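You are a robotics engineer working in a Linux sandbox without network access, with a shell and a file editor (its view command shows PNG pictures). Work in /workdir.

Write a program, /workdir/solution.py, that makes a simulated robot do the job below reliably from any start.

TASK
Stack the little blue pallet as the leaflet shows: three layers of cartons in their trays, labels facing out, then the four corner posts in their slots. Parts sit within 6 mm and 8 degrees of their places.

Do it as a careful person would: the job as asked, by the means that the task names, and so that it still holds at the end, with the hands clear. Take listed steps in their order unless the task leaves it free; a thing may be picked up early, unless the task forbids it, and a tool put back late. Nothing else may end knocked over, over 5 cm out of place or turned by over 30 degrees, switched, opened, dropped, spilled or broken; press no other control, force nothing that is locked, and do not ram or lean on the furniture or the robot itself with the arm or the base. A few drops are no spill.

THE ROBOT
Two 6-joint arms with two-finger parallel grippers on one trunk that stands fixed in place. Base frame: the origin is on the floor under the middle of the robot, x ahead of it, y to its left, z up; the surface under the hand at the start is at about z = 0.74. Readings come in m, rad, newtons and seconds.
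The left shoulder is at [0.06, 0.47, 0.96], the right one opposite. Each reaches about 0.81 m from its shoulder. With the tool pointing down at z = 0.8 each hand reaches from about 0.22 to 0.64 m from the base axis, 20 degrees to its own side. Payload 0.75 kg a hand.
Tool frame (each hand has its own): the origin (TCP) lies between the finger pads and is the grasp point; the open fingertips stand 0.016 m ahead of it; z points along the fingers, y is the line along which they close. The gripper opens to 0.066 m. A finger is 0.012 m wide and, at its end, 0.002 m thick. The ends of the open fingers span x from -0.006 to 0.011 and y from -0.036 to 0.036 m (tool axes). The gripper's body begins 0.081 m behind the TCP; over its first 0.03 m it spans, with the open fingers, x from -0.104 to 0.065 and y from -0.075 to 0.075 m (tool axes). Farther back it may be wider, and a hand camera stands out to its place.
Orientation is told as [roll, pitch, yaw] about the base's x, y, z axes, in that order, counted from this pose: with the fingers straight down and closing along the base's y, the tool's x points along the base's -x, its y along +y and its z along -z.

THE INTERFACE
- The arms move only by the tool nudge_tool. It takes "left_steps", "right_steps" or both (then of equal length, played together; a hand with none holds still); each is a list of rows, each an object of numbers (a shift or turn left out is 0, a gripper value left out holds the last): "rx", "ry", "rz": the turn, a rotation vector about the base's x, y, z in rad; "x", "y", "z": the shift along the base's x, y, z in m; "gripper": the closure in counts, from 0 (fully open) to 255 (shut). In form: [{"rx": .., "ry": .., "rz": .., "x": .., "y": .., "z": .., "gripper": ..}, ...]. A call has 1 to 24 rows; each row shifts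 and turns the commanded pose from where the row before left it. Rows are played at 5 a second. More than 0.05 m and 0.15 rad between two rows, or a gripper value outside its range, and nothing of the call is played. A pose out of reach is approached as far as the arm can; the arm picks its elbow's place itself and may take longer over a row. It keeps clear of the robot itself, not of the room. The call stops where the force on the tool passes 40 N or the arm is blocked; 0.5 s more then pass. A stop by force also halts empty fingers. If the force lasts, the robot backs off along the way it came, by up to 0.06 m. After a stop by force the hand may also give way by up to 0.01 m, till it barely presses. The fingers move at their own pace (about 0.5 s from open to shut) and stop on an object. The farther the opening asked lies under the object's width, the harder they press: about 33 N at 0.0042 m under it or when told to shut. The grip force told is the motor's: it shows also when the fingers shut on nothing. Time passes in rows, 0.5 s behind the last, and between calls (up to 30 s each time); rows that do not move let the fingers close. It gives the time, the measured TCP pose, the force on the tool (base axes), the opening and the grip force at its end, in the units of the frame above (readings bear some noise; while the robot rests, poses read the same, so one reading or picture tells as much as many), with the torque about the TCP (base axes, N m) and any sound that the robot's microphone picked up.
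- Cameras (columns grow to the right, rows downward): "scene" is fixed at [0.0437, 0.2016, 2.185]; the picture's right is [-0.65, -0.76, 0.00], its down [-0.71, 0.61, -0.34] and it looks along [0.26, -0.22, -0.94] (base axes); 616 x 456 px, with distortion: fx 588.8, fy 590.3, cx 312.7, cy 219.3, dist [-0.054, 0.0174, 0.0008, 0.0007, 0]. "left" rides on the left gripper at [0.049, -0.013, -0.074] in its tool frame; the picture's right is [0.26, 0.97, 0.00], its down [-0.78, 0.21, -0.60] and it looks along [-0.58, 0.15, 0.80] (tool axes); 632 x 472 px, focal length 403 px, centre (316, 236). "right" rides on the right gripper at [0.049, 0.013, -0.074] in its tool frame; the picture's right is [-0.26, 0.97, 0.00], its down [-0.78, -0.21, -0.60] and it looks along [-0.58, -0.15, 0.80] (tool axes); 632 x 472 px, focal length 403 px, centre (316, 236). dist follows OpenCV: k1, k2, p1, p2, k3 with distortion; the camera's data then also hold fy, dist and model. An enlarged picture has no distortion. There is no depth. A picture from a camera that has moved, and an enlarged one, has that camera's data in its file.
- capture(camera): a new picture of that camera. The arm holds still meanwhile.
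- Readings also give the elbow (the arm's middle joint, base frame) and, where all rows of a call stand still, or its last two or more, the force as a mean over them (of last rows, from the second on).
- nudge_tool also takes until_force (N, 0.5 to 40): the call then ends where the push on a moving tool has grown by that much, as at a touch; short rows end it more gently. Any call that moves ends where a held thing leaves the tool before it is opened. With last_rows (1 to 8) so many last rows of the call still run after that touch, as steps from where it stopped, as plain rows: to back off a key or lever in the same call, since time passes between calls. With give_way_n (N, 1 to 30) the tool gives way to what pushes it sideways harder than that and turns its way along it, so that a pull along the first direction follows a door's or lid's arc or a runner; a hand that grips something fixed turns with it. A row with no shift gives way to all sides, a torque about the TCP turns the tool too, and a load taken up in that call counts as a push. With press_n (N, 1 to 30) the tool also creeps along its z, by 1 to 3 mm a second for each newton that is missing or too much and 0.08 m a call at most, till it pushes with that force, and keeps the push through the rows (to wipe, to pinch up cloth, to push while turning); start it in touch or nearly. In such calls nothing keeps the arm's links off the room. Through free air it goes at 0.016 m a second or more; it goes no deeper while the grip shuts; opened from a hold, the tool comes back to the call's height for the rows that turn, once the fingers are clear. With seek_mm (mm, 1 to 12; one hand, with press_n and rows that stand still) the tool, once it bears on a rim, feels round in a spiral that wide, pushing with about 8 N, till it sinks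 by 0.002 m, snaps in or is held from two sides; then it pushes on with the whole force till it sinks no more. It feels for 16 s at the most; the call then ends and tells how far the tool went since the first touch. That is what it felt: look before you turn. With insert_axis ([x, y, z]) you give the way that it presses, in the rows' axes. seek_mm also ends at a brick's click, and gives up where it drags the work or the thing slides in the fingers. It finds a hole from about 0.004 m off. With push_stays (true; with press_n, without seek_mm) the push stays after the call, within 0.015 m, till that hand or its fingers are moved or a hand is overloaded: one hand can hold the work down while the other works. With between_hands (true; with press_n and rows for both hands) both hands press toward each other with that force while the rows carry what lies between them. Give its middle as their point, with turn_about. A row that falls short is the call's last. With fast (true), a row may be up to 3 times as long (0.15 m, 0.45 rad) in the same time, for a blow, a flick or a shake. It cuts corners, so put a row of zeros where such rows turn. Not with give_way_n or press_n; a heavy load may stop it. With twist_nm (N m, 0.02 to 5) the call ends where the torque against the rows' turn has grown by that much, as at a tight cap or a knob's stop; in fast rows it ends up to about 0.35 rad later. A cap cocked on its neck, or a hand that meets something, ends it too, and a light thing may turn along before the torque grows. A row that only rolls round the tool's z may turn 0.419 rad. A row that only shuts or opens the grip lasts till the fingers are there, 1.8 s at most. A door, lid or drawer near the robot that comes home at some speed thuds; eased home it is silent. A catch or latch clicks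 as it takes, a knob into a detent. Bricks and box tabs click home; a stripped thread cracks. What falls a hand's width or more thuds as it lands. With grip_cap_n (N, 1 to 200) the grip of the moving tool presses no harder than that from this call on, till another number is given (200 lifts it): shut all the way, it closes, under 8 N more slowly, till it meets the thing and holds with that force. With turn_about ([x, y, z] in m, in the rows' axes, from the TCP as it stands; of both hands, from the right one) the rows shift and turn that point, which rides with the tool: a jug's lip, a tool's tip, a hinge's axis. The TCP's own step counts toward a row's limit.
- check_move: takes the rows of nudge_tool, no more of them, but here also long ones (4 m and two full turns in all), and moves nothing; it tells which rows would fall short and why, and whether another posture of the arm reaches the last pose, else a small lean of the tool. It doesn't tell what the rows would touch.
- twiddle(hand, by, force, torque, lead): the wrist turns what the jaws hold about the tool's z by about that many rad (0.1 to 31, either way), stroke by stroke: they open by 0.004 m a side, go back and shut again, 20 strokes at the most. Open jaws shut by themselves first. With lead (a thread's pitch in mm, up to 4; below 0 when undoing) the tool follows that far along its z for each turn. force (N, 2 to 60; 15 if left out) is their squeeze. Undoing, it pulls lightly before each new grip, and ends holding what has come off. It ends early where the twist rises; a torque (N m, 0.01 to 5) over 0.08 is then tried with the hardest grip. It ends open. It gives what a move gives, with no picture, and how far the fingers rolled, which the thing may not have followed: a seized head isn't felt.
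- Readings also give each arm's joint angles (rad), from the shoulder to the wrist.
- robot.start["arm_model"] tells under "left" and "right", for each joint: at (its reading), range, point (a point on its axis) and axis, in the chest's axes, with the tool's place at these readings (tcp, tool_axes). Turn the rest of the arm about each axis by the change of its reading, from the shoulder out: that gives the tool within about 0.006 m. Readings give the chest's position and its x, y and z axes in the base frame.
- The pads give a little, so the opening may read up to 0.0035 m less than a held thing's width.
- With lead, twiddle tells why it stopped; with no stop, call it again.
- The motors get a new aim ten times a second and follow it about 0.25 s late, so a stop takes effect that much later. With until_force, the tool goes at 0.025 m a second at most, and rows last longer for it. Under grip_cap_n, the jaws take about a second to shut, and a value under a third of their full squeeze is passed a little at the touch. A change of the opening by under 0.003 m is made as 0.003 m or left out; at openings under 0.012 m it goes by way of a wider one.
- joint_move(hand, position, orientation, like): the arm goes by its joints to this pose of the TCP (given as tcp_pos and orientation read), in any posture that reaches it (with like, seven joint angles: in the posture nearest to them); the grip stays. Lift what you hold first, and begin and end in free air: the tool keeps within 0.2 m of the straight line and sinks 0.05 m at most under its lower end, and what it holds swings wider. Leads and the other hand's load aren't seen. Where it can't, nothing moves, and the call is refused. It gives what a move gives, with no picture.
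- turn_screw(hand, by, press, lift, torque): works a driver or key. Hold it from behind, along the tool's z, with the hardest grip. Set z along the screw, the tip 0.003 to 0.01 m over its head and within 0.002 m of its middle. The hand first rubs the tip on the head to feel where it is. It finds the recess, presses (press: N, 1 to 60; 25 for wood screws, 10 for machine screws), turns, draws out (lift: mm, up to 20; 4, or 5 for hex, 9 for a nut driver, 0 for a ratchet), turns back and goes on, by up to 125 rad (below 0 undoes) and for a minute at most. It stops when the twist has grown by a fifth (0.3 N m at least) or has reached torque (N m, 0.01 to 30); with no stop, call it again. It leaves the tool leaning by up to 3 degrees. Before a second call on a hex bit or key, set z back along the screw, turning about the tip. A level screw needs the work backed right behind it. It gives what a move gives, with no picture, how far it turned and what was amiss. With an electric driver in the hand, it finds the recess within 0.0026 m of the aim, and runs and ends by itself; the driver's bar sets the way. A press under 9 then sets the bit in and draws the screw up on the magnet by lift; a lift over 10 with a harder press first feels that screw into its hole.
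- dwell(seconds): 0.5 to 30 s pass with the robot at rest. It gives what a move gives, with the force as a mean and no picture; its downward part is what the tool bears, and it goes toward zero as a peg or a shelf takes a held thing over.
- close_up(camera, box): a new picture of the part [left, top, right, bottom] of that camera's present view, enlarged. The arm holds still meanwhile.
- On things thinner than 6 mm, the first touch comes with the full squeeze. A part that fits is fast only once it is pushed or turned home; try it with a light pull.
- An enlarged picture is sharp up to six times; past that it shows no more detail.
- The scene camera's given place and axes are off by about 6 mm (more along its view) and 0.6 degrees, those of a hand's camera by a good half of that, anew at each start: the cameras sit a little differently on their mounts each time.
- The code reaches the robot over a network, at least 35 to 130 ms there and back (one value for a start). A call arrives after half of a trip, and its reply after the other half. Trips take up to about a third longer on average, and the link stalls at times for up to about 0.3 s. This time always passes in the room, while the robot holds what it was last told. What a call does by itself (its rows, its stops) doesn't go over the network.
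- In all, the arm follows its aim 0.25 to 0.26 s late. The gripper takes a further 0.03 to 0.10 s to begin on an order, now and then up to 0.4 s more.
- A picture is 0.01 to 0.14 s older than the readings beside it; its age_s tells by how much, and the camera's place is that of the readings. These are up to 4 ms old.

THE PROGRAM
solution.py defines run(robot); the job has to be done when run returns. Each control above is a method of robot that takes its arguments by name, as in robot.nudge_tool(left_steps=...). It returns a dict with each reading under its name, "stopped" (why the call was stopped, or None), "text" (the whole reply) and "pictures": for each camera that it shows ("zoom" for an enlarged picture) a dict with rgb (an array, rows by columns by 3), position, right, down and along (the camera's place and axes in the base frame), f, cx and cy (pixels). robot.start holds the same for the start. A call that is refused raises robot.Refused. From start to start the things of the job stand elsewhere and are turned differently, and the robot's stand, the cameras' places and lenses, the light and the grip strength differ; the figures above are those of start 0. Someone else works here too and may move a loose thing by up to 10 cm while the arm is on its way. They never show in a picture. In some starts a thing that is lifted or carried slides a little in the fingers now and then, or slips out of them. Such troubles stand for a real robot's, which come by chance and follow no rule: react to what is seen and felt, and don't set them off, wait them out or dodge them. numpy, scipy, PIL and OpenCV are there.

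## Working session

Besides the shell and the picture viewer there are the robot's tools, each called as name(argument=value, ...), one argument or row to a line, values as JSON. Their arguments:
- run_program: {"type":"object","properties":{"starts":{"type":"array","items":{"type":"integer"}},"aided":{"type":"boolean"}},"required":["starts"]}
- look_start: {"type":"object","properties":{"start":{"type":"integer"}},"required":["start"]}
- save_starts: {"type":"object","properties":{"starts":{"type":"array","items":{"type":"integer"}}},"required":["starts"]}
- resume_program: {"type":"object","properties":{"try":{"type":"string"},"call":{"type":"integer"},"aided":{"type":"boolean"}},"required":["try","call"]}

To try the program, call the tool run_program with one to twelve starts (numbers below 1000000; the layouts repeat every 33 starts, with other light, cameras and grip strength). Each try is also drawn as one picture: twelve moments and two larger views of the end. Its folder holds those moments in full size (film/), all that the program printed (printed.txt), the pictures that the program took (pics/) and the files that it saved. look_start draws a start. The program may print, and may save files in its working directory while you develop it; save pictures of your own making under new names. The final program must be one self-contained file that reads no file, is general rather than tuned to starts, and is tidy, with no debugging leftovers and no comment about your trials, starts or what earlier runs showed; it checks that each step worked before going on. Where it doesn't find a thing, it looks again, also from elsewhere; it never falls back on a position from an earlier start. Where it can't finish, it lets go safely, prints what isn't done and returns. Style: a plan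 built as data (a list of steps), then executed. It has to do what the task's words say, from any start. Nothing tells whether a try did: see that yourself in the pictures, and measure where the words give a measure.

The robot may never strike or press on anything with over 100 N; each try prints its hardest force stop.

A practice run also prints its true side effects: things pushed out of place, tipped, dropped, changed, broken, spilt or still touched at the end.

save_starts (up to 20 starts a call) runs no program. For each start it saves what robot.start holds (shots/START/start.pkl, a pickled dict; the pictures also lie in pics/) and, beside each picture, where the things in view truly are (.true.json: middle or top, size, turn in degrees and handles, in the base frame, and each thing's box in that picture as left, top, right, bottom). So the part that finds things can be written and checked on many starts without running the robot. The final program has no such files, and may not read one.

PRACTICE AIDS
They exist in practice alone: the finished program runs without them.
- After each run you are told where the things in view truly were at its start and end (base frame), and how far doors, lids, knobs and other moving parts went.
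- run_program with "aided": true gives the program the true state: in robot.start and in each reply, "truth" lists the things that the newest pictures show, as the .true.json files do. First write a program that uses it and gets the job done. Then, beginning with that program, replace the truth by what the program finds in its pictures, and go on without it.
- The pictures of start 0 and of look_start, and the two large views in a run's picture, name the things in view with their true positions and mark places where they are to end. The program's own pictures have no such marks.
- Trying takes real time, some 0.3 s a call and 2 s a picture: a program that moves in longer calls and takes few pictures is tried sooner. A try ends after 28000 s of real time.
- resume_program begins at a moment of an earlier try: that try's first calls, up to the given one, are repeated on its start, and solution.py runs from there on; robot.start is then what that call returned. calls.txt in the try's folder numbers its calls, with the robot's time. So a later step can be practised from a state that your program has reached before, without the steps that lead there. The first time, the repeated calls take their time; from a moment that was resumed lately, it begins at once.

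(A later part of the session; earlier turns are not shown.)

run_program(
  starts=[7,12,5,9,1,3],
)

```text
start 7: the program ran to its end; ended at 353 s after 174 calls; force stops 0; side effects: pl carton00 is still touched; picture: runs/016_start7/film.png
truly, at the start (base frame, m): model pallet middle [0.51, -0.022, 0.755], turned -99.0 degrees; layer tray middle [0.571, 0.208, 0.747], turned -88.0 degrees; small carton middle [0.502, -0.46, 0.76], turned 92.0 degrees; small carton middle [0.342, 0.004, 0.76], turned -53.0 degrees; small carton middle [0.466, 0.41, 0.76], turned -80.0 degrees; small carton middle [0.37, 0.398, 0.76], turned 98.0 degrees; layer tray middle [0.595, -0.209, 0.747], turned -86.0 degrees; small carton middle [0.46, -0.315, 0.76], turned 49.0 degrees; small carton middle [0.386, -0.527, 0.76], turned -151.0 degrees; small carton middle [0.352, -0.384, 0.76], turned 135.0 degrees; small carton middle [0.356, -0.249, 0.76], turned -74.0 degrees; layer tray middle [0.65, 0.408, 0.747], turned 23.0 degrees; small carton middle [0.43, 0.246, 0.76], turned -101.0 degrees; small carton middle [0.337, 0.218, 0.76], turned 43.0 degrees; small carton middle [0.42, 0.137, 0.76], turned -90.0 degrees; small carton middle [0.304, 0.112, 0.76], turned -3.0 degrees
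truly, at the end (base frame, m): model pallet middle [0.368, -0.088, 0.755], turned -89.0 degrees; layer tray middle [0.571, 0.208, 0.747], turned -88.0 degrees; small carton middle [0.527, -0.208, 0.812], turned -30.0 degrees; small carton middle [0.551, -0.558, 0.76], turned -150.0 degrees; small carton middle [0.466, 0.41, 0.76], turned -80.0 degrees; small carton middle [0.37, 0.398, 0.76], turned 98.0 degrees; layer tray middle [0.369, -0.088, 0.777], turned 91.0 degrees; small carton middle [0.46, -0.315, 0.76], turned 49.0 degrees; small carton middle [0.386, -0.527, 0.76], turned -151.0 degrees; small carton middle [0.352, -0.384, 0.76], turned 135.0 degrees; small carton middle [0.351, -0.28, 0.76], turned 0.0 degrees; layer tray middle [0.65, 0.408, 0.747], turned 23.0 degrees; small carton middle [0.43, 0.246, 0.76], turned -101.0 degrees; small carton middle [0.337, 0.218, 0.76], turned 43.0 degrees; small carton middle [0.391, -0.045, 0.793], turned -179.0 degrees; small carton middle [0.324, -0.068, 0.793], turned -89.0 degrees
Stopped because the brown does not sit in the fingers as it should. Not done: carton 3 of layer 1, carton 4 of layer 1, tray 2, carton 1 of layer 2, carton 2 of layer 2, carton 3 of layer 2, carton 4 of layer 2, tray 3, carton 1 of layer 3, carton 2 of layer 3, carton 3 of layer 3, carton 4 of layer 3, post 1, post 2, post 3, post 4, stand clear.
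t1.0/0.3o1.1 b2.2/0.4 b0.9/0.2 - - - - - - - - - - - - - - - -
real 399 s, cpu 42 s, 48 pictures

start 12: the program ran to its end; ended at 1111 s after 621 calls; force stops 0; side effects: none; picture: runs/016_start12/film.png
truly, at the start (base frame, m): model pallet middle [0.577, -0.054, 0.755], turned 96.0 degrees; layer tray middle [0.644, 0.159, 0.747], turned 1.0 degrees; small carton middle [0.481, -0.579, 0.76], turned 36.0 degrees; small carton middle [0.38, -0.14, 0.76], turned 47.0 degrees; small carton middle [0.453, 0.419, 0.76], turned -6.0 degrees; small carton middle [0.388, 0.326, 0.76], turned 101.0 degrees; layer tray middle [0.587, -0.259, 0.747], turned -77.0 degrees; small carton middle [0.471, -0.472, 0.76], turned -101.0 degrees; small carton middle [0.377, -0.462, 0.76], turned 10.0 degrees; small carton middle [0.443, -0.351, 0.76], turned -86.0 degrees; small carton middle [0.359, -0.276, 0.76], turned -90.0 degrees; layer tray middle [0.736, 0.367, 0.747], turned 18.0 degrees; small carton middle [0.471, 0.148, 0.76], turned 28.0 degrees; small carton middle [0.336, 0.213, 0.76], turned 118.0 degrees; small carton middle [0.421, -0.031, 0.76], turned 16.0 degrees; small carton middle [0.363, 0.079, 0.76], turned 131.0 degrees
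truly, at the end (base frame, m): model pallet middle [0.37, -0.12, 0.755], turned 111.0 degrees; layer tray middle [0.372, -0.12, 0.82], turned 21.0 degrees; small carton middle [0.378, -0.07, 0.793], turned -159.0 degrees; small carton middle [0.363, -0.168, 0.879], turned 21.0 degrees; small carton middle [0.417, -0.127, 0.879], turned 111.0 degrees; layer tray middle [0.372, -0.121, 0.777], turned -159.0 degrees; small carton middle [0.334, -0.089, 0.836], turned -159.0 degrees; layer tray middle [0.37, -0.12, 0.863], turned -159.0 degrees; small carton middle [0.323, -0.114, 0.793], turned -69.0 degrees; small carton middle [0.322, -0.114, 0.879], turned -70.0 degrees; small carton middle [0.365, -0.168, 0.793], turned 21.0 degrees; small carton middle [0.375, -0.07, 0.879], turned -160.0 degrees; corner post middle [0.408, -0.037, 0.834], turned 20.0 degrees; corner post middle [0.454, -0.158, 0.834], turned -69.0 degrees; corner post middle [0.287, -0.083, 0.834], turned 111.0 degrees; corner post middle [0.332, -0.204, 0.834], turned -159.0 degrees
The pallet is stacked.
t1.2/0.3o1.3 b0.6/0.1 b1.8/0.3 b2.5/1.0 b2.4/0.3 t2.0/0.3o2.1 y2.4/0.2 y2.1/0.3 y1.7/0.3 y0.4/1.1 t1.5/0.5o1.3 b2.1/1.1 b3.8/1.0 b2.5/0.3 b2.5/0.3 p0.5/0.5 p0.7/0.4 p1.0/0.1 p1.5/1.5
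real 1098 s, cpu 89 s, 152 pictures

start 5: the program ran to its end; ended at 1636 s after 907 calls; force stops 0; side effects: none; picture: runs/016_start5/film.png
truly, at the start (base frame, m): model pallet middle [0.561, -0.009, 0.755], turned -89.0 degrees; layer tray middle [0.624, 0.205, 0.747], turned 104.0 degrees; small carton middle [0.379, -0.307, 0.76], turned -176.0 degrees; small carton middle [0.362, 0.015, 0.76], turned -18.0 degrees; small carton middle [0.444, 0.451, 0.76], turned -116.0 degrees; small carton middle [0.341, 0.425, 0.76], turned 89.0 degrees; layer tray middle [0.578, -0.222, 0.747], turned -19.0 degrees; small carton middle [0.426, -0.548, 0.76], turned 19.0 degrees; small carton middle [0.49, -0.386, 0.76], turned 23.0 degrees; small carton middle [0.395, -0.109, 0.76], turned -52.0 degrees; small carton middle [0.39, -0.216, 0.76], turned -158.0 degrees; layer tray middle [0.677, 0.454, 0.747], turned 132.0 degrees; small carton middle [0.41, 0.222, 0.76], turned 1.0 degrees; small carton middle [0.489, 0.333, 0.76], turned 103.0 degrees; small carton middle [0.486, 0.138, 0.76], turned -83.0 degrees; small carton middle [0.392, 0.124, 0.76], turned -107.0 degrees
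truly, at the end (base frame, m): model pallet middle [0.428, -0.176, 0.755], turned -87.0 degrees; layer tray middle [0.457, -0.152, 0.82], turned 9.0 degrees; small carton middle [0.394, -0.149, 0.793], turned -85.0 degrees; small carton middle [0.457, -0.124, 0.793], turned -175.0 degrees; small carton middle [0.374, -0.34, 0.76], turned -47.0 degrees; small carton middle [0.532, -0.128, 0.879], turned 103.0 degrees; layer tray middle [0.435, -0.171, 0.777], turned 95.0 degrees; small carton middle [0.432, -0.11, 0.836], turned -171.0 degrees; small carton middle [0.489, -0.186, 0.836], turned 9.0 degrees; small carton middle [0.422, -0.176, 0.836], turned -81.0 degrees; small carton middle [0.498, -0.12, 0.836], turned 99.0 degrees; layer tray middle [0.487, -0.113, 0.863], turned -77.0 degrees; small carton middle [0.438, -0.103, 0.879], turned -77.0 degrees; small carton middle [0.497, -0.068, 0.879], turned -167.0 degrees; small carton middle [0.419, -0.211, 0.793], turned 5.0 degrees; small carton middle [0.482, -0.186, 0.793], turned 95.0 degrees
Stopped because the brown is not where it was let go. Not done: carton 4 of layer 3, post 1, post 2, post 3, post 4, stand clear.
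t1.2/0.5o1.5 b1.7/0.7 b1.2/0.1 b1.9/0.1 b0.6/0.2 t1.6/1.2o3.0 y1.7/0.6 y0.8/0.6 y1.3/0.1 y2.5/0.6 t4.8/0.5o4.3 b3.0/0.5 b4.2/0.4 b2.6/0.2 - - - - -
real 1820 s, cpu 120 s, 204 pictures

start 9: the program ran to its end; ended at 344 s after 150 calls; force stops 0; side effects: pl tray1 is still touched; picture: runs/016_start9/film.png
truly, at the start (base frame, m): model pallet middle [0.567, -0.092, 0.755], turned -177.0 degrees; layer tray middle [0.624, 0.137, 0.747], turned -76.0 degrees; small carton middle [0.426, -0.023, 0.76], turned 77.0 degrees; small carton middle [0.404, -0.159, 0.76], turned 112.0 degrees; small carton middle [0.478, 0.369, 0.76], turned -96.0 degrees; small carton middle [0.355, 0.334, 0.76], turned 75.0 degrees; layer tray middle [0.588, -0.306, 0.747], turned -75.0 degrees; small carton middle [0.652, -0.498, 0.76], turned 152.0 degrees; small carton middle [0.38, -0.473, 0.76], turned -120.0 degrees; small carton middle [0.457, -0.345, 0.76], turned 98.0 degrees; small carton middle [0.365, -0.365, 0.76], turned 173.0 degrees; layer tray middle [0.625, 0.374, 0.747], turned -93.0 degrees; small carton middle [0.434, 0.193, 0.76], turned -103.0 degrees; small carton middle [0.341, 0.217, 0.76], turned -171.0 degrees; small carton middle [0.332, 0.103, 0.76], turned 76.0 degrees; small carton middle [0.464, 0.078, 0.76], turned 6.0 degrees
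truly, at the end (base frame, m): model pallet middle [0.419, -0.155, 0.755], turned 179.0 degrees; layer tray middle [0.624, 0.137, 0.747], turned -76.0 degrees; small carton middle [0.328, -0.003, 0.76], turned 0.0 degrees; small carton middle [0.347, -0.579, 0.76], turned -31.0 degrees; small carton middle [0.478, 0.369, 0.76], turned -96.0 degrees; small carton middle [0.355, 0.334, 0.76], turned 75.0 degrees; layer tray middle [0.604, -0.306, 0.747], turned -150.0 degrees; small carton middle [0.652, -0.498, 0.76], turned 152.0 degrees; small carton middle [0.38, -0.473, 0.76], turned -120.0 degrees; small carton middle [0.457, -0.345, 0.76], turned 98.0 degrees; small carton middle [0.365, -0.365, 0.76], turned 173.0 degrees; layer tray middle [0.625, 0.374, 0.747], turned -93.0 degrees; small carton middle [0.434, 0.193, 0.76], turned -103.0 degrees; small carton middle [0.341, 0.217, 0.76], turned -171.0 degrees; small carton middle [0.332, 0.103, 0.76], turned 76.0 degrees; small carton middle [0.464, 0.078, 0.76], turned 6.0 degrees
Stopped because something is under the tray. Not done: tray 1, carton 1 of layer 1, carton 2 of layer 1, carton 3 of layer 1, carton 4 of layer 1, tray 2, carton 1 of layer 2, carton 2 of layer 2, carton 3 of layer 2, carton 4 of layer 2, tray 3, carton 1 of layer 3, carton 2 of layer 3, carton 3 of layer 3, carton 4 of layer 3, post 1, post 2, post 3, post 4, stand clear.
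- - - - - - - - - - - - - - - - - - -
real 396 s, cpu 67 s, 48 pictures

start 1: the program ran to its end; ended at 248 s after 110 calls; force stops 0; side effects: pl carton00 is still touched; picture: runs/016_start1/film.png
truly, at the start (base frame, m): model pallet middle [0.519, -0.073, 0.755], turned -99.0 degrees; layer tray middle [0.567, 0.139, 0.747], turned -83.0 degrees; small carton middle [0.38, -0.262, 0.76], turned 13.0 degrees; small carton middle [0.288, -0.178, 0.76], turned 82.0 degrees; small carton middle [0.451, 0.381, 0.76], turned 53.0 degrees; small carton middle [0.345, 0.395, 0.76], turned 44.0 degrees; layer tray middle [0.572, -0.273, 0.747], turned -92.0 degrees; small carton middle [0.343, -0.364, 0.76], turned 78.0 degrees; small carton middle [0.459, -0.595, 0.76], turned 127.0 degrees; small carton middle [0.573, -0.545, 0.76], turned 72.0 degrees; small carton middle [0.316, -0.465, 0.76], turned -156.0 degrees; layer tray middle [0.724, 0.332, 0.747], turned 109.0 degrees; small carton middle [0.413, 0.185, 0.76], turned -94.0 degrees; small carton middle [0.317, 0.276, 0.76], turned 112.0 degrees; small carton middle [0.344, -0.058, 0.76], turned -58.0 degrees; small carton middle [0.37, 0.066, 0.76], turned -113.0 degrees
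truly, at the end (base frame, m): model pallet middle [0.382, -0.114, 0.755], turned -94.0 degrees; layer tray middle [0.567, 0.139, 0.747], turned -83.0 degrees; small carton middle [0.536, -0.23, 0.813], turned 30.0 degrees; small carton middle [0.363, -0.556, 0.76], turned 60.0 degrees; small carton middle [0.451, 0.381, 0.76], turned 53.0 degrees; small carton middle [0.345, 0.395, 0.76], turned 44.0 degrees; layer tray middle [0.382, -0.114, 0.777], turned -94.0 degrees; small carton middle [0.343, -0.364, 0.76], turned 78.0 degrees; small carton middle [0.459, -0.595, 0.76], turned 127.0 degrees; small carton middle [0.573, -0.545, 0.76], turned 72.0 degrees; layer tray middle [0.724, 0.332, 0.747], turned 109.0 degrees; small carton middle [0.413, 0.185, 0.76], turned -94.0 degrees; small carton middle [0.317, 0.276, 0.76], turned 112.0 degrees; small carton middle [0.438, -0.33, 0.76], turned 0.0 degrees; small carton middle [0.37, 0.066, 0.76], turned -113.0 degrees; corner post middle [0.559, -0.459, 0.832], turned -98.0 degrees
Stopped because the brown does not sit in the fingers as it should. Not done: carton 1 of layer 1, carton 2 of layer 1, carton 3 of layer 1, carton 4 of layer 1, tray 2, carton 1 of layer 2, carton 2 of layer 2, carton 3 of layer 2, carton 4 of layer 2, tray 3, carton 1 of layer 3, carton 2 of layer 3, carton 3 of layer 3, carton 4 of layer 3, post 1, post 2, post 3, post 4, stand clear.
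t0.6/0.4o1.0 - - - - - - - - - - - - - - - - - -
real 290 s, cpu 38 s, 36 pictures

start 3: the program ran to its end; ended at 156 s after 65 calls; force stops 0; side effects: pl carton00 is still touched; picture: runs/016_start3/film.png
truly, at the start (base frame, m): model pallet middle [0.472, 0.022, 0.755], turned -89.0 degrees; layer tray middle [0.555, 0.249, 0.747], turned -94.0 degrees; small carton middle [0.426, -0.142, 0.76], turned -83.0 degrees; small carton middle [0.306, -0.123, 0.76], turned -45.0 degrees; small carton middle [0.431, 0.493, 0.76], turned -79.0 degrees; small carton middle [0.326, 0.433, 0.76], turned 96.0 degrees; layer tray middle [0.579, -0.176, 0.747], turned -102.0 degrees; small carton middle [0.663, -0.339, 0.76], turned -170.0 degrees; small carton middle [0.398, -0.391, 0.76], turned -177.0 degrees; small carton middle [0.424, -0.275, 0.76], turned -81.0 degrees; small carton middle [0.298, -0.263, 0.76], turned -81.0 degrees; layer tray middle [0.575, 0.453, 0.747], turned 175.0 degrees; small carton middle [0.399, 0.316, 0.76], turned -91.0 degrees; small carton middle [0.313, 0.035, 0.76], turned -50.0 degrees; small carton middle [0.419, 0.172, 0.76], turned -95.0 degrees; small carton middle [0.324, 0.167, 0.76], turned 117.0 degrees
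truly, at the end (base frame, m): model pallet middle [0.472, 0.022, 0.755], turned -89.0 degrees; layer tray middle [0.555, 0.249, 0.747], turned -94.0 degrees; small carton middle [0.384, -0.507, 0.813], turned -31.0 degrees; small carton middle [0.306, -0.123, 0.76], turned -45.0 degrees; small carton middle [0.431, 0.493, 0.76], turned -79.0 degrees; small carton middle [0.326, 0.433, 0.76], turned 96.0 degrees; layer tray middle [0.579, -0.176, 0.747], turned -102.0 degrees; small carton middle [0.663, -0.339, 0.76], turned -170.0 degrees; small carton middle [0.398, -0.391, 0.76], turned -177.0 degrees; small carton middle [0.424, -0.275, 0.76], turned -81.0 degrees; small carton middle [0.298, -0.263, 0.76], turned -81.0 degrees; layer tray middle [0.575, 0.453, 0.747], turned 175.0 degrees; small carton middle [0.399, 0.316, 0.76], turned -91.0 degrees; small carton middle [0.313, 0.035, 0.76], turned -50.0 degrees; small carton middle [0.419, 0.172, 0.76], turned -95.0 degrees; small carton middle [0.324, 0.167, 0.76], turned 117.0 degrees
Stopped because the brown does not sit in the fingers as it should. Not done: draw the pallet within reach, tray 1, carton 1 of layer 1, carton 2 of layer 1, carton 3 of layer 1, carton 4 of layer 1, tray 2, carton 1 of layer 2, carton 2 of layer 2, carton 3 of layer 2, carton 4 of layer 2, tray 3, carton 1 of layer 3, carton 2 of layer 3, carton 3 of layer 3, carton 4 of layer 3, post 1, post 2, post 3, post 4, stand clear.
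- - - - - - - - - - - - - - - - - - -
real 177 s, cpu 25 s, 23 pictures
```

```bash
cd /workdir; ls; ls runs | tail -20; wc -l src/*.py dev/*.py
```

```text
dev
pics
runs
shots
solution.py
src
start0
tmp
009_start7
010_start12
010_start7
011_start7
012_start2
012_start7
013_start12
013_start7
014_start2
014_start7
015_start12
015_start5
015_start7
015_start9
016_start1
016_start12
016_start3
016_start5
016_start7
016_start9
   184 src/01_geometry.py
   162 src/02_shapes.py
    95 src/03_belief.py
   250 src/04_vision.py
   171 src/05_arm.py
   276 src/06_cell.py
   189 src/07_planner.py
   204 src/08_skills.py
   177 src/09_job.py
    36 dev/ba1.py
    25 dev/ba2.py
    31 dev/ba3.py
    35 dev/ba4.py
    48 dev/base0.py
     5 dev/build.py
    12 dev/camstats.py
    27 dev/common.py
     8 dev/dog.py
    39 dev/e1.py
    39 dev/e2.py
    25 dev/e3.py
    34 dev/e4.py
    49 dev/e5.py
    19 dev/e6.py
    20 dev/err1.py
    12 dev/err2.py
    28 dev/err3.py
    45 dev/err4.py
    16 dev/err5.py
    13 dev/fr.py
    19 dev/fr2.py
     7 dev/fr3.py
    34 dev/full.py
    27 dev/geo.py
    29 dev/geo2.py
    97 dev/hook.py
    15 dev/kin0.py
    26 dev/lib.py
     6 dev/look.py
    12 dev/montage.py
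    11 dev/mount.py
    20 dev/occ.py
    19 dev/pd.py
    33 dev/reach.py
    17 dev/reach2.py
    16 dev/rect.py
     5 dev/rk.py
    17 dev/rk2.py
    46 dev/sim.py
    15 dev/stats.py
     8 dev/tile.py
   111 dev/vis0.py
     8 dev/x1.py
    17 dev/x2.py
    31 dev/x3.py
    35 dev/x4.py
  2955 total
```

```bash
cd /workdir; cat src/01_geometry.py src/02_shapes.py
```

```text
"""Stack the model pallet: three trays of four cartons each, then the four corner posts.

One running estimate holds the joint offsets of both arms, the mounts of the cameras and the pose
of every part. Each picture corrects it by matching the edges of known shapes, and every move is
planned and checked against it. The job itself is a list of steps, built in `make_plan`.
"""
import itertools
from collections import namedtuple

import cv2
import numpy as np
from scipy.linalg import eigh
from scipy.spatial.transform import Rotation

MM = 0.001
DEG = np.pi / 180
QUARTER = np.pi / 2
X, Y, Z = range(3)
TABLE = 0.74
MAT = ((0.26, 0.93), (-0.60, 0.60))


class Setback(Exception):
    """A step went wrong in a way that another attempt may put right."""


class GiveUp(Exception):
    """The job cannot be finished."""


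# ---------------------------------------------------------------- frames (4 x 4, or stacks of them)

inverse = np.linalg.inv
norm = np.linalg.norm


def turn(axis, angle):
    angle = np.asarray(angle, float)
    frame = np.zeros(angle.shape + (4, 4)) + np.eye(4)
    i, j = (axis + 1) % 3, (axis + 2) % 3
    frame[..., i, i] = frame[..., j, j] = np.cos(angle)
    frame[..., j, i] = np.sin(angle)
    frame[..., i, j] = -np.sin(angle)
    return frame


def shift(x=0.0, y=0.0, z=0.0):
    frame = np.zeros(np.broadcast(x, y, z).shape + (4, 4)) + np.eye(4)
    frame[..., 0, 3], frame[..., 1, 3], frame[..., 2, 3] = x, y, z
    return frame


def compose(rotation, position):
    frame = shift(*position)
    frame[:3, :3] = rotation
    return frame


def displace(twist):
    return compose(Rotation.from_rotvec(twist[3:]).as_matrix(), twist[:3])


def twist_of(frame):
    return np.r_[frame[:3, 3], Rotation.from_matrix(frame[:3, :3]).as_rotvec()]


def adjoint(frame):
    """Turns a twist in the frame's own axes into one about the origin of its parent."""
    rotation = frame[:3, :3]
    lever = np.cross(frame[:3, 3], rotation.T).T
    return np.block([[rotation, lever], [np.zeros((3, 3)), rotation]])


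def carry(frame, points):
    return points @ np.swapaxes(frame[..., :3, :3], -1, -2) + frame[..., None, :3, 3]


def heading(frame):
    return np.arctan2(frame[1, 0] - frame[0, 1], frame[0, 0] + frame[1, 1])


def lean(frame):
    return np.arccos(np.clip(frame[2, 2], -1, 1))


def upright(x, y, yaw, z=TABLE):
    return shift(x, y, z) @ turn(Z, yaw)


def flattened(frame):
    return upright(frame[0, 3], frame[1, 3], heading(frame))


def apart(a, b):
    """Distance between two frames, seen from above."""
    return norm(a[..., :2, 3] - b[..., :2, 3], axis=-1)


def wrap(angle, period=2 * np.pi):
    return (angle + period / 2) % period - period / 2


def grid(*axes):
    return np.array(list(itertools.product(*axes)), float)


def between(a, b, count):
    """Frames along the straight way from a to b, without a itself."""
    spin = twist_of(inverse(a) @ b)
    return np.array([a @ displace(spin * k / count) for k in range(1, count + 1)])


# ---------------------------------------------------------------- the arms

DOWN = np.diag([-1.0, 1.0, -1.0, 1.0])
HANDS = {"left": -1, "right": 1}
SHOULDERS = {"left": shift(0.06, 0.47, 0.96), "right": shift(0.06, -0.47, 0.96)}
JOINTS = ((Z, shift()), (Y, shift()), (Y, shift(0.05955, 0, 0.3)), (Z, shift(z=0.3)), (Y, shift()), (Z, shift()))
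HAND_LENGTH = 0.1998
UPPER_ARM, ELBOW_BEND, FOREARM = np.hypot(0.05955, 0.3), np.arctan2(0.05955, 0.3), 0.3
JOINT_LOW = np.array([-1.9, -1.6, 0.3, -2.2, 0.2, -2.95])
JOINT_HIGH = np.array([1.9, 1.18, 2.7, 2.2, 2.1, 2.95])
REACH, FULL_STRETCH = 0.594, 0.604
FINGERTIP = np.array([6.0, 0.0, 15.5]) * MM
WIDE_OPEN = 66 * MM


def link_frames(hand, joints, shoulder=None):
    """The frame after each joint, then that of the tool."""
    frames = [SHOULDERS[hand] if shoulder is None else shoulder]
    for i, (axis, link) in enumerate(JOINTS):
        frames.append(frames[-1] @ link @ turn(axis, joints[..., i] * (HANDS[hand] if axis == Z else 1)))
    return frames[1:] + [frames[-1] @ shift(z=HAND_LENGTH)]


def tool_pose(hand, joints):
    return link_frames(hand, joints)[-1]


def solve_joints(hand, tool):
    """Joint angles with the elbow up, and how far the wrist then is from the shoulder."""
    sign = HANDS[hand]
    wrist = tool[..., :3, 3] - HAND_LENGTH * tool[..., :3, 2] - SHOULDERS[hand][:3, 3]
    span = norm(wrist, axis=-1)
    bend = np.arccos(np.clip((span ** 2 - UPPER_ARM ** 2 - FOREARM ** 2) / (2 * UPPER_ARM * FOREARM), -1, 1))
    waist = np.arctan2(wrist[..., 1], wrist[..., 0])
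    shoulder = (np.arctan2(norm(wrist[..., :2], axis=-1), wrist[..., 2]) - ELBOW_BEND
                - np.arctan2(FOREARM * np.sin(bend), UPPER_ARM + FOREARM * np.cos(bend)))
    elbow = bend + ELBOW_BEND
    rest = turn(Y, -shoulder - elbow) @ turn(Z, -waist) @ tool
    joints = [sign * waist, shoulder, elbow, sign * np.arctan2(rest[..., 1, 2], rest[..., 0, 2]),
              np.arccos(np.clip(rest[..., 2, 2], -1, 1)), sign * np.arctan2(rest[..., 2, 1], -rest[..., 2, 0])]
    return np.stack(joints, -1), span


def fingers_at(point, yaw, tilt=0.0, skew=0.0):
    """The tool with its fingertips at a point: tilt is about the closing line, skew across it."""
    return shift(*point) @ turn(Z, yaw) @ turn(X, skew) @ turn(Y, -tilt) @ DOWN @ shift(*-FINGERTIP)


def camera_mount(hand):
    sign = HANDS[hand]
    axes = np.array([[-0.2561 * sign, 0.9666, 0], [-0.7757, -0.2055 * sign, -0.5967],
                     [-0.5768, -0.1528 * sign, 0.8025]]).T
    return compose(Rotation.from_matrix(axes).as_matrix(), (0.0486, 0.013 * sign, -0.0736))


def finger_points(opening):
    """Points on the edges of both fingers, as an array (finger, point, xyz) in the tool frame."""
    z = np.array([15.5, 9, 2, -5, -13, -22, -35, -44, -58, -75])
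    stations = [-75, -55, -44, -35, 15.5]
    xs = np.interp(z, stations, [-28, -28, -25, -21, 1]), np.interp(z, stations, [27, 28, 29, 19, 11])
    ys = np.interp(z, stations, [5, 5, 4.5, 4, 0]), np.interp(z, stations, [26, 26, 24, 22, 2])
    finger = np.vstack([np.c_[x, y, z] for x in xs for y in ys]) * MM + [0, opening / 2, 0]
    return np.array([finger, finger * [1, -1, 1]])


def hand_balls(hand):
    """Balls (xyz, radius) that cover the gripper's body and its cameras, in the tool frame."""
    rail = grid((-14, 14), np.linspace(-64, 64, 7), (-95,), (18,))
    housing = grid((-8,), (0,), (-125, -160, -200), (42,))
    block = grid((-70, -98), (-10, 10), (-105, -128), (21,))
    camera = [(52, 13 * HANDS[hand], -85, 18), (32, 8 * HANDS[hand], -100, 16)]
    return np.vstack([rail, housing, block, camera]) * MM


# ---------------------------------------------------------------- the parts (mm, origin under the middle)

PAINTS = {"mat": (125, 155, 130), "blue": (80, 125, 190), "hole": (25, 30, 35), "board": (225, 215, 200),
          "brown": (205, 155, 95), "yellow": (225, 190, 75), "tape": (245, 240, 235), "wood": (165, 115, 65)}
LOG_PAINTS = {name: np.log(np.array(rgb) + 12.0) for name, rgb in PAINTS.items()}
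DECK, TRAY_FLOOR, CARTON_HEIGHT, POST_LENGTH, SLOT_FLOOR, RACK_FLOOR = 30.0, 2.0, 40.0, 170.0, 8.0, 6.0


class Shape:
    """Painted boxes, the edges to look for, and probes: groups of points whose colour gives it away."""

    def __init__(self, symmetry, mount=shift()):
        self.symmetry, self.mount = symmetry, mount
        self.low, self.high, self.paint = np.zeros((0, 3)), np.zeros((0, 3)), np.zeros((0, 3))
        self.solid, self.edges, self.probes = np.zeros(0, bool), np.zeros((0, 2, 3)), []

    def box(self, corner, opposite, paint, edges="all", solid=True):
        low, high = np.minimum(corner, opposite) * MM, np.maximum(corner, opposite) * MM
        self.low, self.high = np.vstack([self.low, low]), np.vstack([self.high, high])
        self.paint, self.solid = np.vstack([self.paint, LOG_PAINTS[paint]]), np.append(self.solid, solid)
        for a, b in itertools.combinations(grid(*zip(low, high)), 2):
            if np.count_nonzero(a != b) == 1 and (edges == "all" or edges == "top" and a[Z] == high[Z]):
                self.edges = np.concatenate([self.edges, carry(self.mount, np.array([a, b]))[None]])

    def probe(self, colour, points, copies=1, present=True):
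        for k in range(copies):
            frame = turn(Z, 2 * np.pi * k / copies) @ self.mount
            self.probes.append((colour, present, carry(frame, points * MM)))

    def outline(self, spacing=0.02):
        """Points along the edges of the solid boxes."""
        points = []
        for low, high in zip(self.low[self.solid], self.high[self.solid]):
            axes = [np.linspace(a, b, int(np.ceil((b - a) / spacing)) + 1) for a, b in zip(low, high)]
            points += [p for p in grid(*axes) if np.count_nonzero((p == low) | (p == high)) >= 2]
        return carry(self.mount, np.array(points))

    def corners(self):
        return carry(self.mount, grid(*zip(self.low.min(0), self.high.max(0))))


def pallet_shape():
    shape = Shape(4)
    shape.box((-84, -84, 0), (84, 84, DECK), "blue", "top")
    holes = [((x - 3, 10), (x + 3, 44)) for x in (12, 26, 40)]
    holes += [((53.4, 72.4), (76.6, 76.6)), ((72.4, 53.4), (76.6, 76.6))]
    for (a, b), mirror in itertools.product(holes, grid((-1, 1), (-1, 1))):
        shape.box((*a * mirror, DECK - 1), (*b * mirror, DECK + 0.02), "hole", "top", solid=False)
    shape.probe("blue", grid(np.linspace(-76, 76, 7), (80,), (DECK,)), copies=4)
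    shape.probe("blue", grid(np.linspace(-76, 76, 7), (99,), (DECK / 2,)), copies=4, present=False)
    return shape


def tray_shape():
    shape = Shape(4)
    shape.box((-70.5, -70.5, 0), (70.5, 70.5, TRAY_FLOOR), "board", None)
    for side in (-1, 1):
        shape.box((-70.5, 68 * side, 0), (70.5, 70.5 * side, 14), "board")
        shape.box((68 * side, -70.5, 0), (70.5 * side, 70.5, 14), "board")
    lowest_inside = (shape.edges[:, :, Z].max(1) == 0) & (np.abs(shape.edges[:, :, :2]).max(1).min(1) < 70 * MM)
    shape.edges = shape.edges[~lowest_inside]
    shape.probe("white", grid((10, 40, 64), (25, 64), (8,)), copies=4)
    shape.probe("white", grid(np.linspace(-64, 64, 7), (81,), (7,)), copies=4, present=False)
    return shape


def carton_shape(colour):
    shape = Shape(2)
    shape.box((-41.8, -21.8, 0), (41.8, 21.8, CARTON_HEIGHT - 0.1), colour)
    shape.box((-42.3, -7.5, 28), (42.3, 7.5, CARTON_HEIGHT), "tape", solid=False)
    shape.probe("white", grid((8, 18, 28, 38), (-3, 3), (CARTON_HEIGHT,)), copies=2)
    for side in (-15, 15):
        shape.probe(colour, grid((8, 18, 28, 38), (side,), (CARTON_HEIGHT,)), copies=2)
    return shape


def post_shape():
    """The origin is at the foot's rounded outer corner; the legs run along -x and -y."""
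    shape = Shape(1)
    shape.box((-22, -3, 0), (-1.5, 0, POST_LENGTH), "wood")
    shape.box((-3, -22, 0), (0, -1.5, POST_LENGTH), "wood")
    return shape


def rack_shape():
    shape = Shape(4)
    shape.box((-50, -50, 0), (50, 50, 27.5), "wood")
    shape.probe("brown", grid((0, 22, 45), (10, 45), (27.5,)), copies=4)
    shape.probe("card", np.vstack([grid((31,), (40,), (70, 110, 160)), grid((40,), (31,), (70, 110, 160))]), 4)
    ring = grid(np.linspace(-45, 45, 4), (-62, 62), (14,))
    shape.probe("brown", np.vstack([ring, ring[:, [1, 0, 2]]]), present=False)
    return shape


def leaflet_shape():
    """The origin is under the middle of the lower edge; the sheet leans back along +x."""
    shape = Shape(1, turn(Y, 30 * DEG))
    shape.box((0, -210, 2), (3, 210, 299), "board")
    shape.edges = shape.edges[shape.edges[:, :, Z].min(1) < 0.1]
    for side in (-1, 1):
        for present, margin in ((True, -7), (False, 12)):
            shape.probe("white", grid((0,), side * np.linspace(20, 200, 6), (2 - margin,)), present=present)
            shape.probe("white", grid((0,), (side * (210 + margin),), np.linspace(15, 120, 5)), present=present)
    return shape


SHAPES = {"pallet": pallet_shape(), "tray": tray_shape(), "brown": carton_shape("brown"),
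          "yellow": carton_shape("yellow"), "post": post_shape(), "rack": rack_shape(), "leaflet": leaflet_shape()}
OUTLINES = {kind: shape.outline() for kind, shape in SHAPES.items()}
CARTONS = ("brown", "yellow")
INVENTORY = {"pallet": 1, "leaflet": 1, "rack": 1, "tray": 3, "yellow": 4, "brown": 8}


def cast(origin, rays, scene):
    """Depth and expected log colour of what the rays meet in a scene of (shape, pose) pairs."""
    depth = np.where(rays[:, Z] < -1e-6, (TABLE - 1e-4 - origin[Z]) / np.minimum(rays[:, Z], -1e-6), 9.0)
    colour = np.tile(LOG_PAINTS["mat"], (len(rays), 1))
    for shape, pose in scene:
        pose = pose @ shape.mount
        start, along = (origin - pose[:3, 3]) @ pose[:3, :3], rays @ pose[:3, :3] + 1e-12
        bounds = (shape.low.min(0) - start) / along, (shape.high.max(0) - start) / along
        near = np.nonzero(np.minimum(*bounds).max(1) < np.maximum(*bounds).min(1))[0]
        if len(near) == 0:
            continue
        slabs = (shape.low - start) / along[near, None], (shape.high - start) / along[near, None]
        entries = np.minimum(*slabs)
        entry = entries.max(2)
        entry[(entry >= np.maximum(*slabs).min(2)) | (entry <= 0)] = np.inf
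        box, rows = entry.argmin(1), np.arange(len(near))
        axis = entries[rows, box].argmax(1)
        facing_up = np.clip(-np.sign(along[near, axis]) * pose[Z, axis], 0, 1)
        hit = entry[rows, box] < depth[near]
        depth[near[hit]] = entry[rows, box][hit]
        colour[near[hit]] = (shape.paint[box] + 0.45 * (facing_up[:, None] - 1))[hit]
    return depth, colour


class Obstacles:
    """The solid boxes of a scene, for measuring clearances."""

    def __init__(self, scene, table=True):
        frames, halves = ([shift(0.5, 0, TABLE - 0.5)], [(2.0, 2.0, 0.5)]) if table else ([], [])
        for shape, pose in scene:
            for low, high in zip(shape.low[shape.solid], shape.high[shape.solid]):
                frames.append(pose @ shape.mount @ shift(*(low + high) / 2))
                halves.append((high - low) / 2)
        self.frames, self.halves = np.reshape(frames, (-1, 4, 4)), np.reshape(halves, (-1, 3))

    def clearance(self, points, radii=0.0, limit=0.05):
        """Least distance from each set of balls (..., ball, xyz) to any box, up to a limit."""
        least = np.full(points.shape[:-1], limit)
        radii = np.broadcast_to(radii, least.shape)
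        for frame, half in zip(self.frames, self.halves):
            extent = np.abs(frame[:3, :3]) @ half + limit
            near = (np.abs(points - frame[:3, 3]) - extent).max(-1) < radii
            if near.any():
                beyond = np.abs((points[near] - frame[:3, 3]) @ frame[:3, :3]) - half
                distance = norm(np.maximum(beyond, 0), axis=-1) + np.minimum(beyond.max(-1), 0)
                least[near] = np.minimum(least[near], distance - radii[near])
        return least.min(-1)
```

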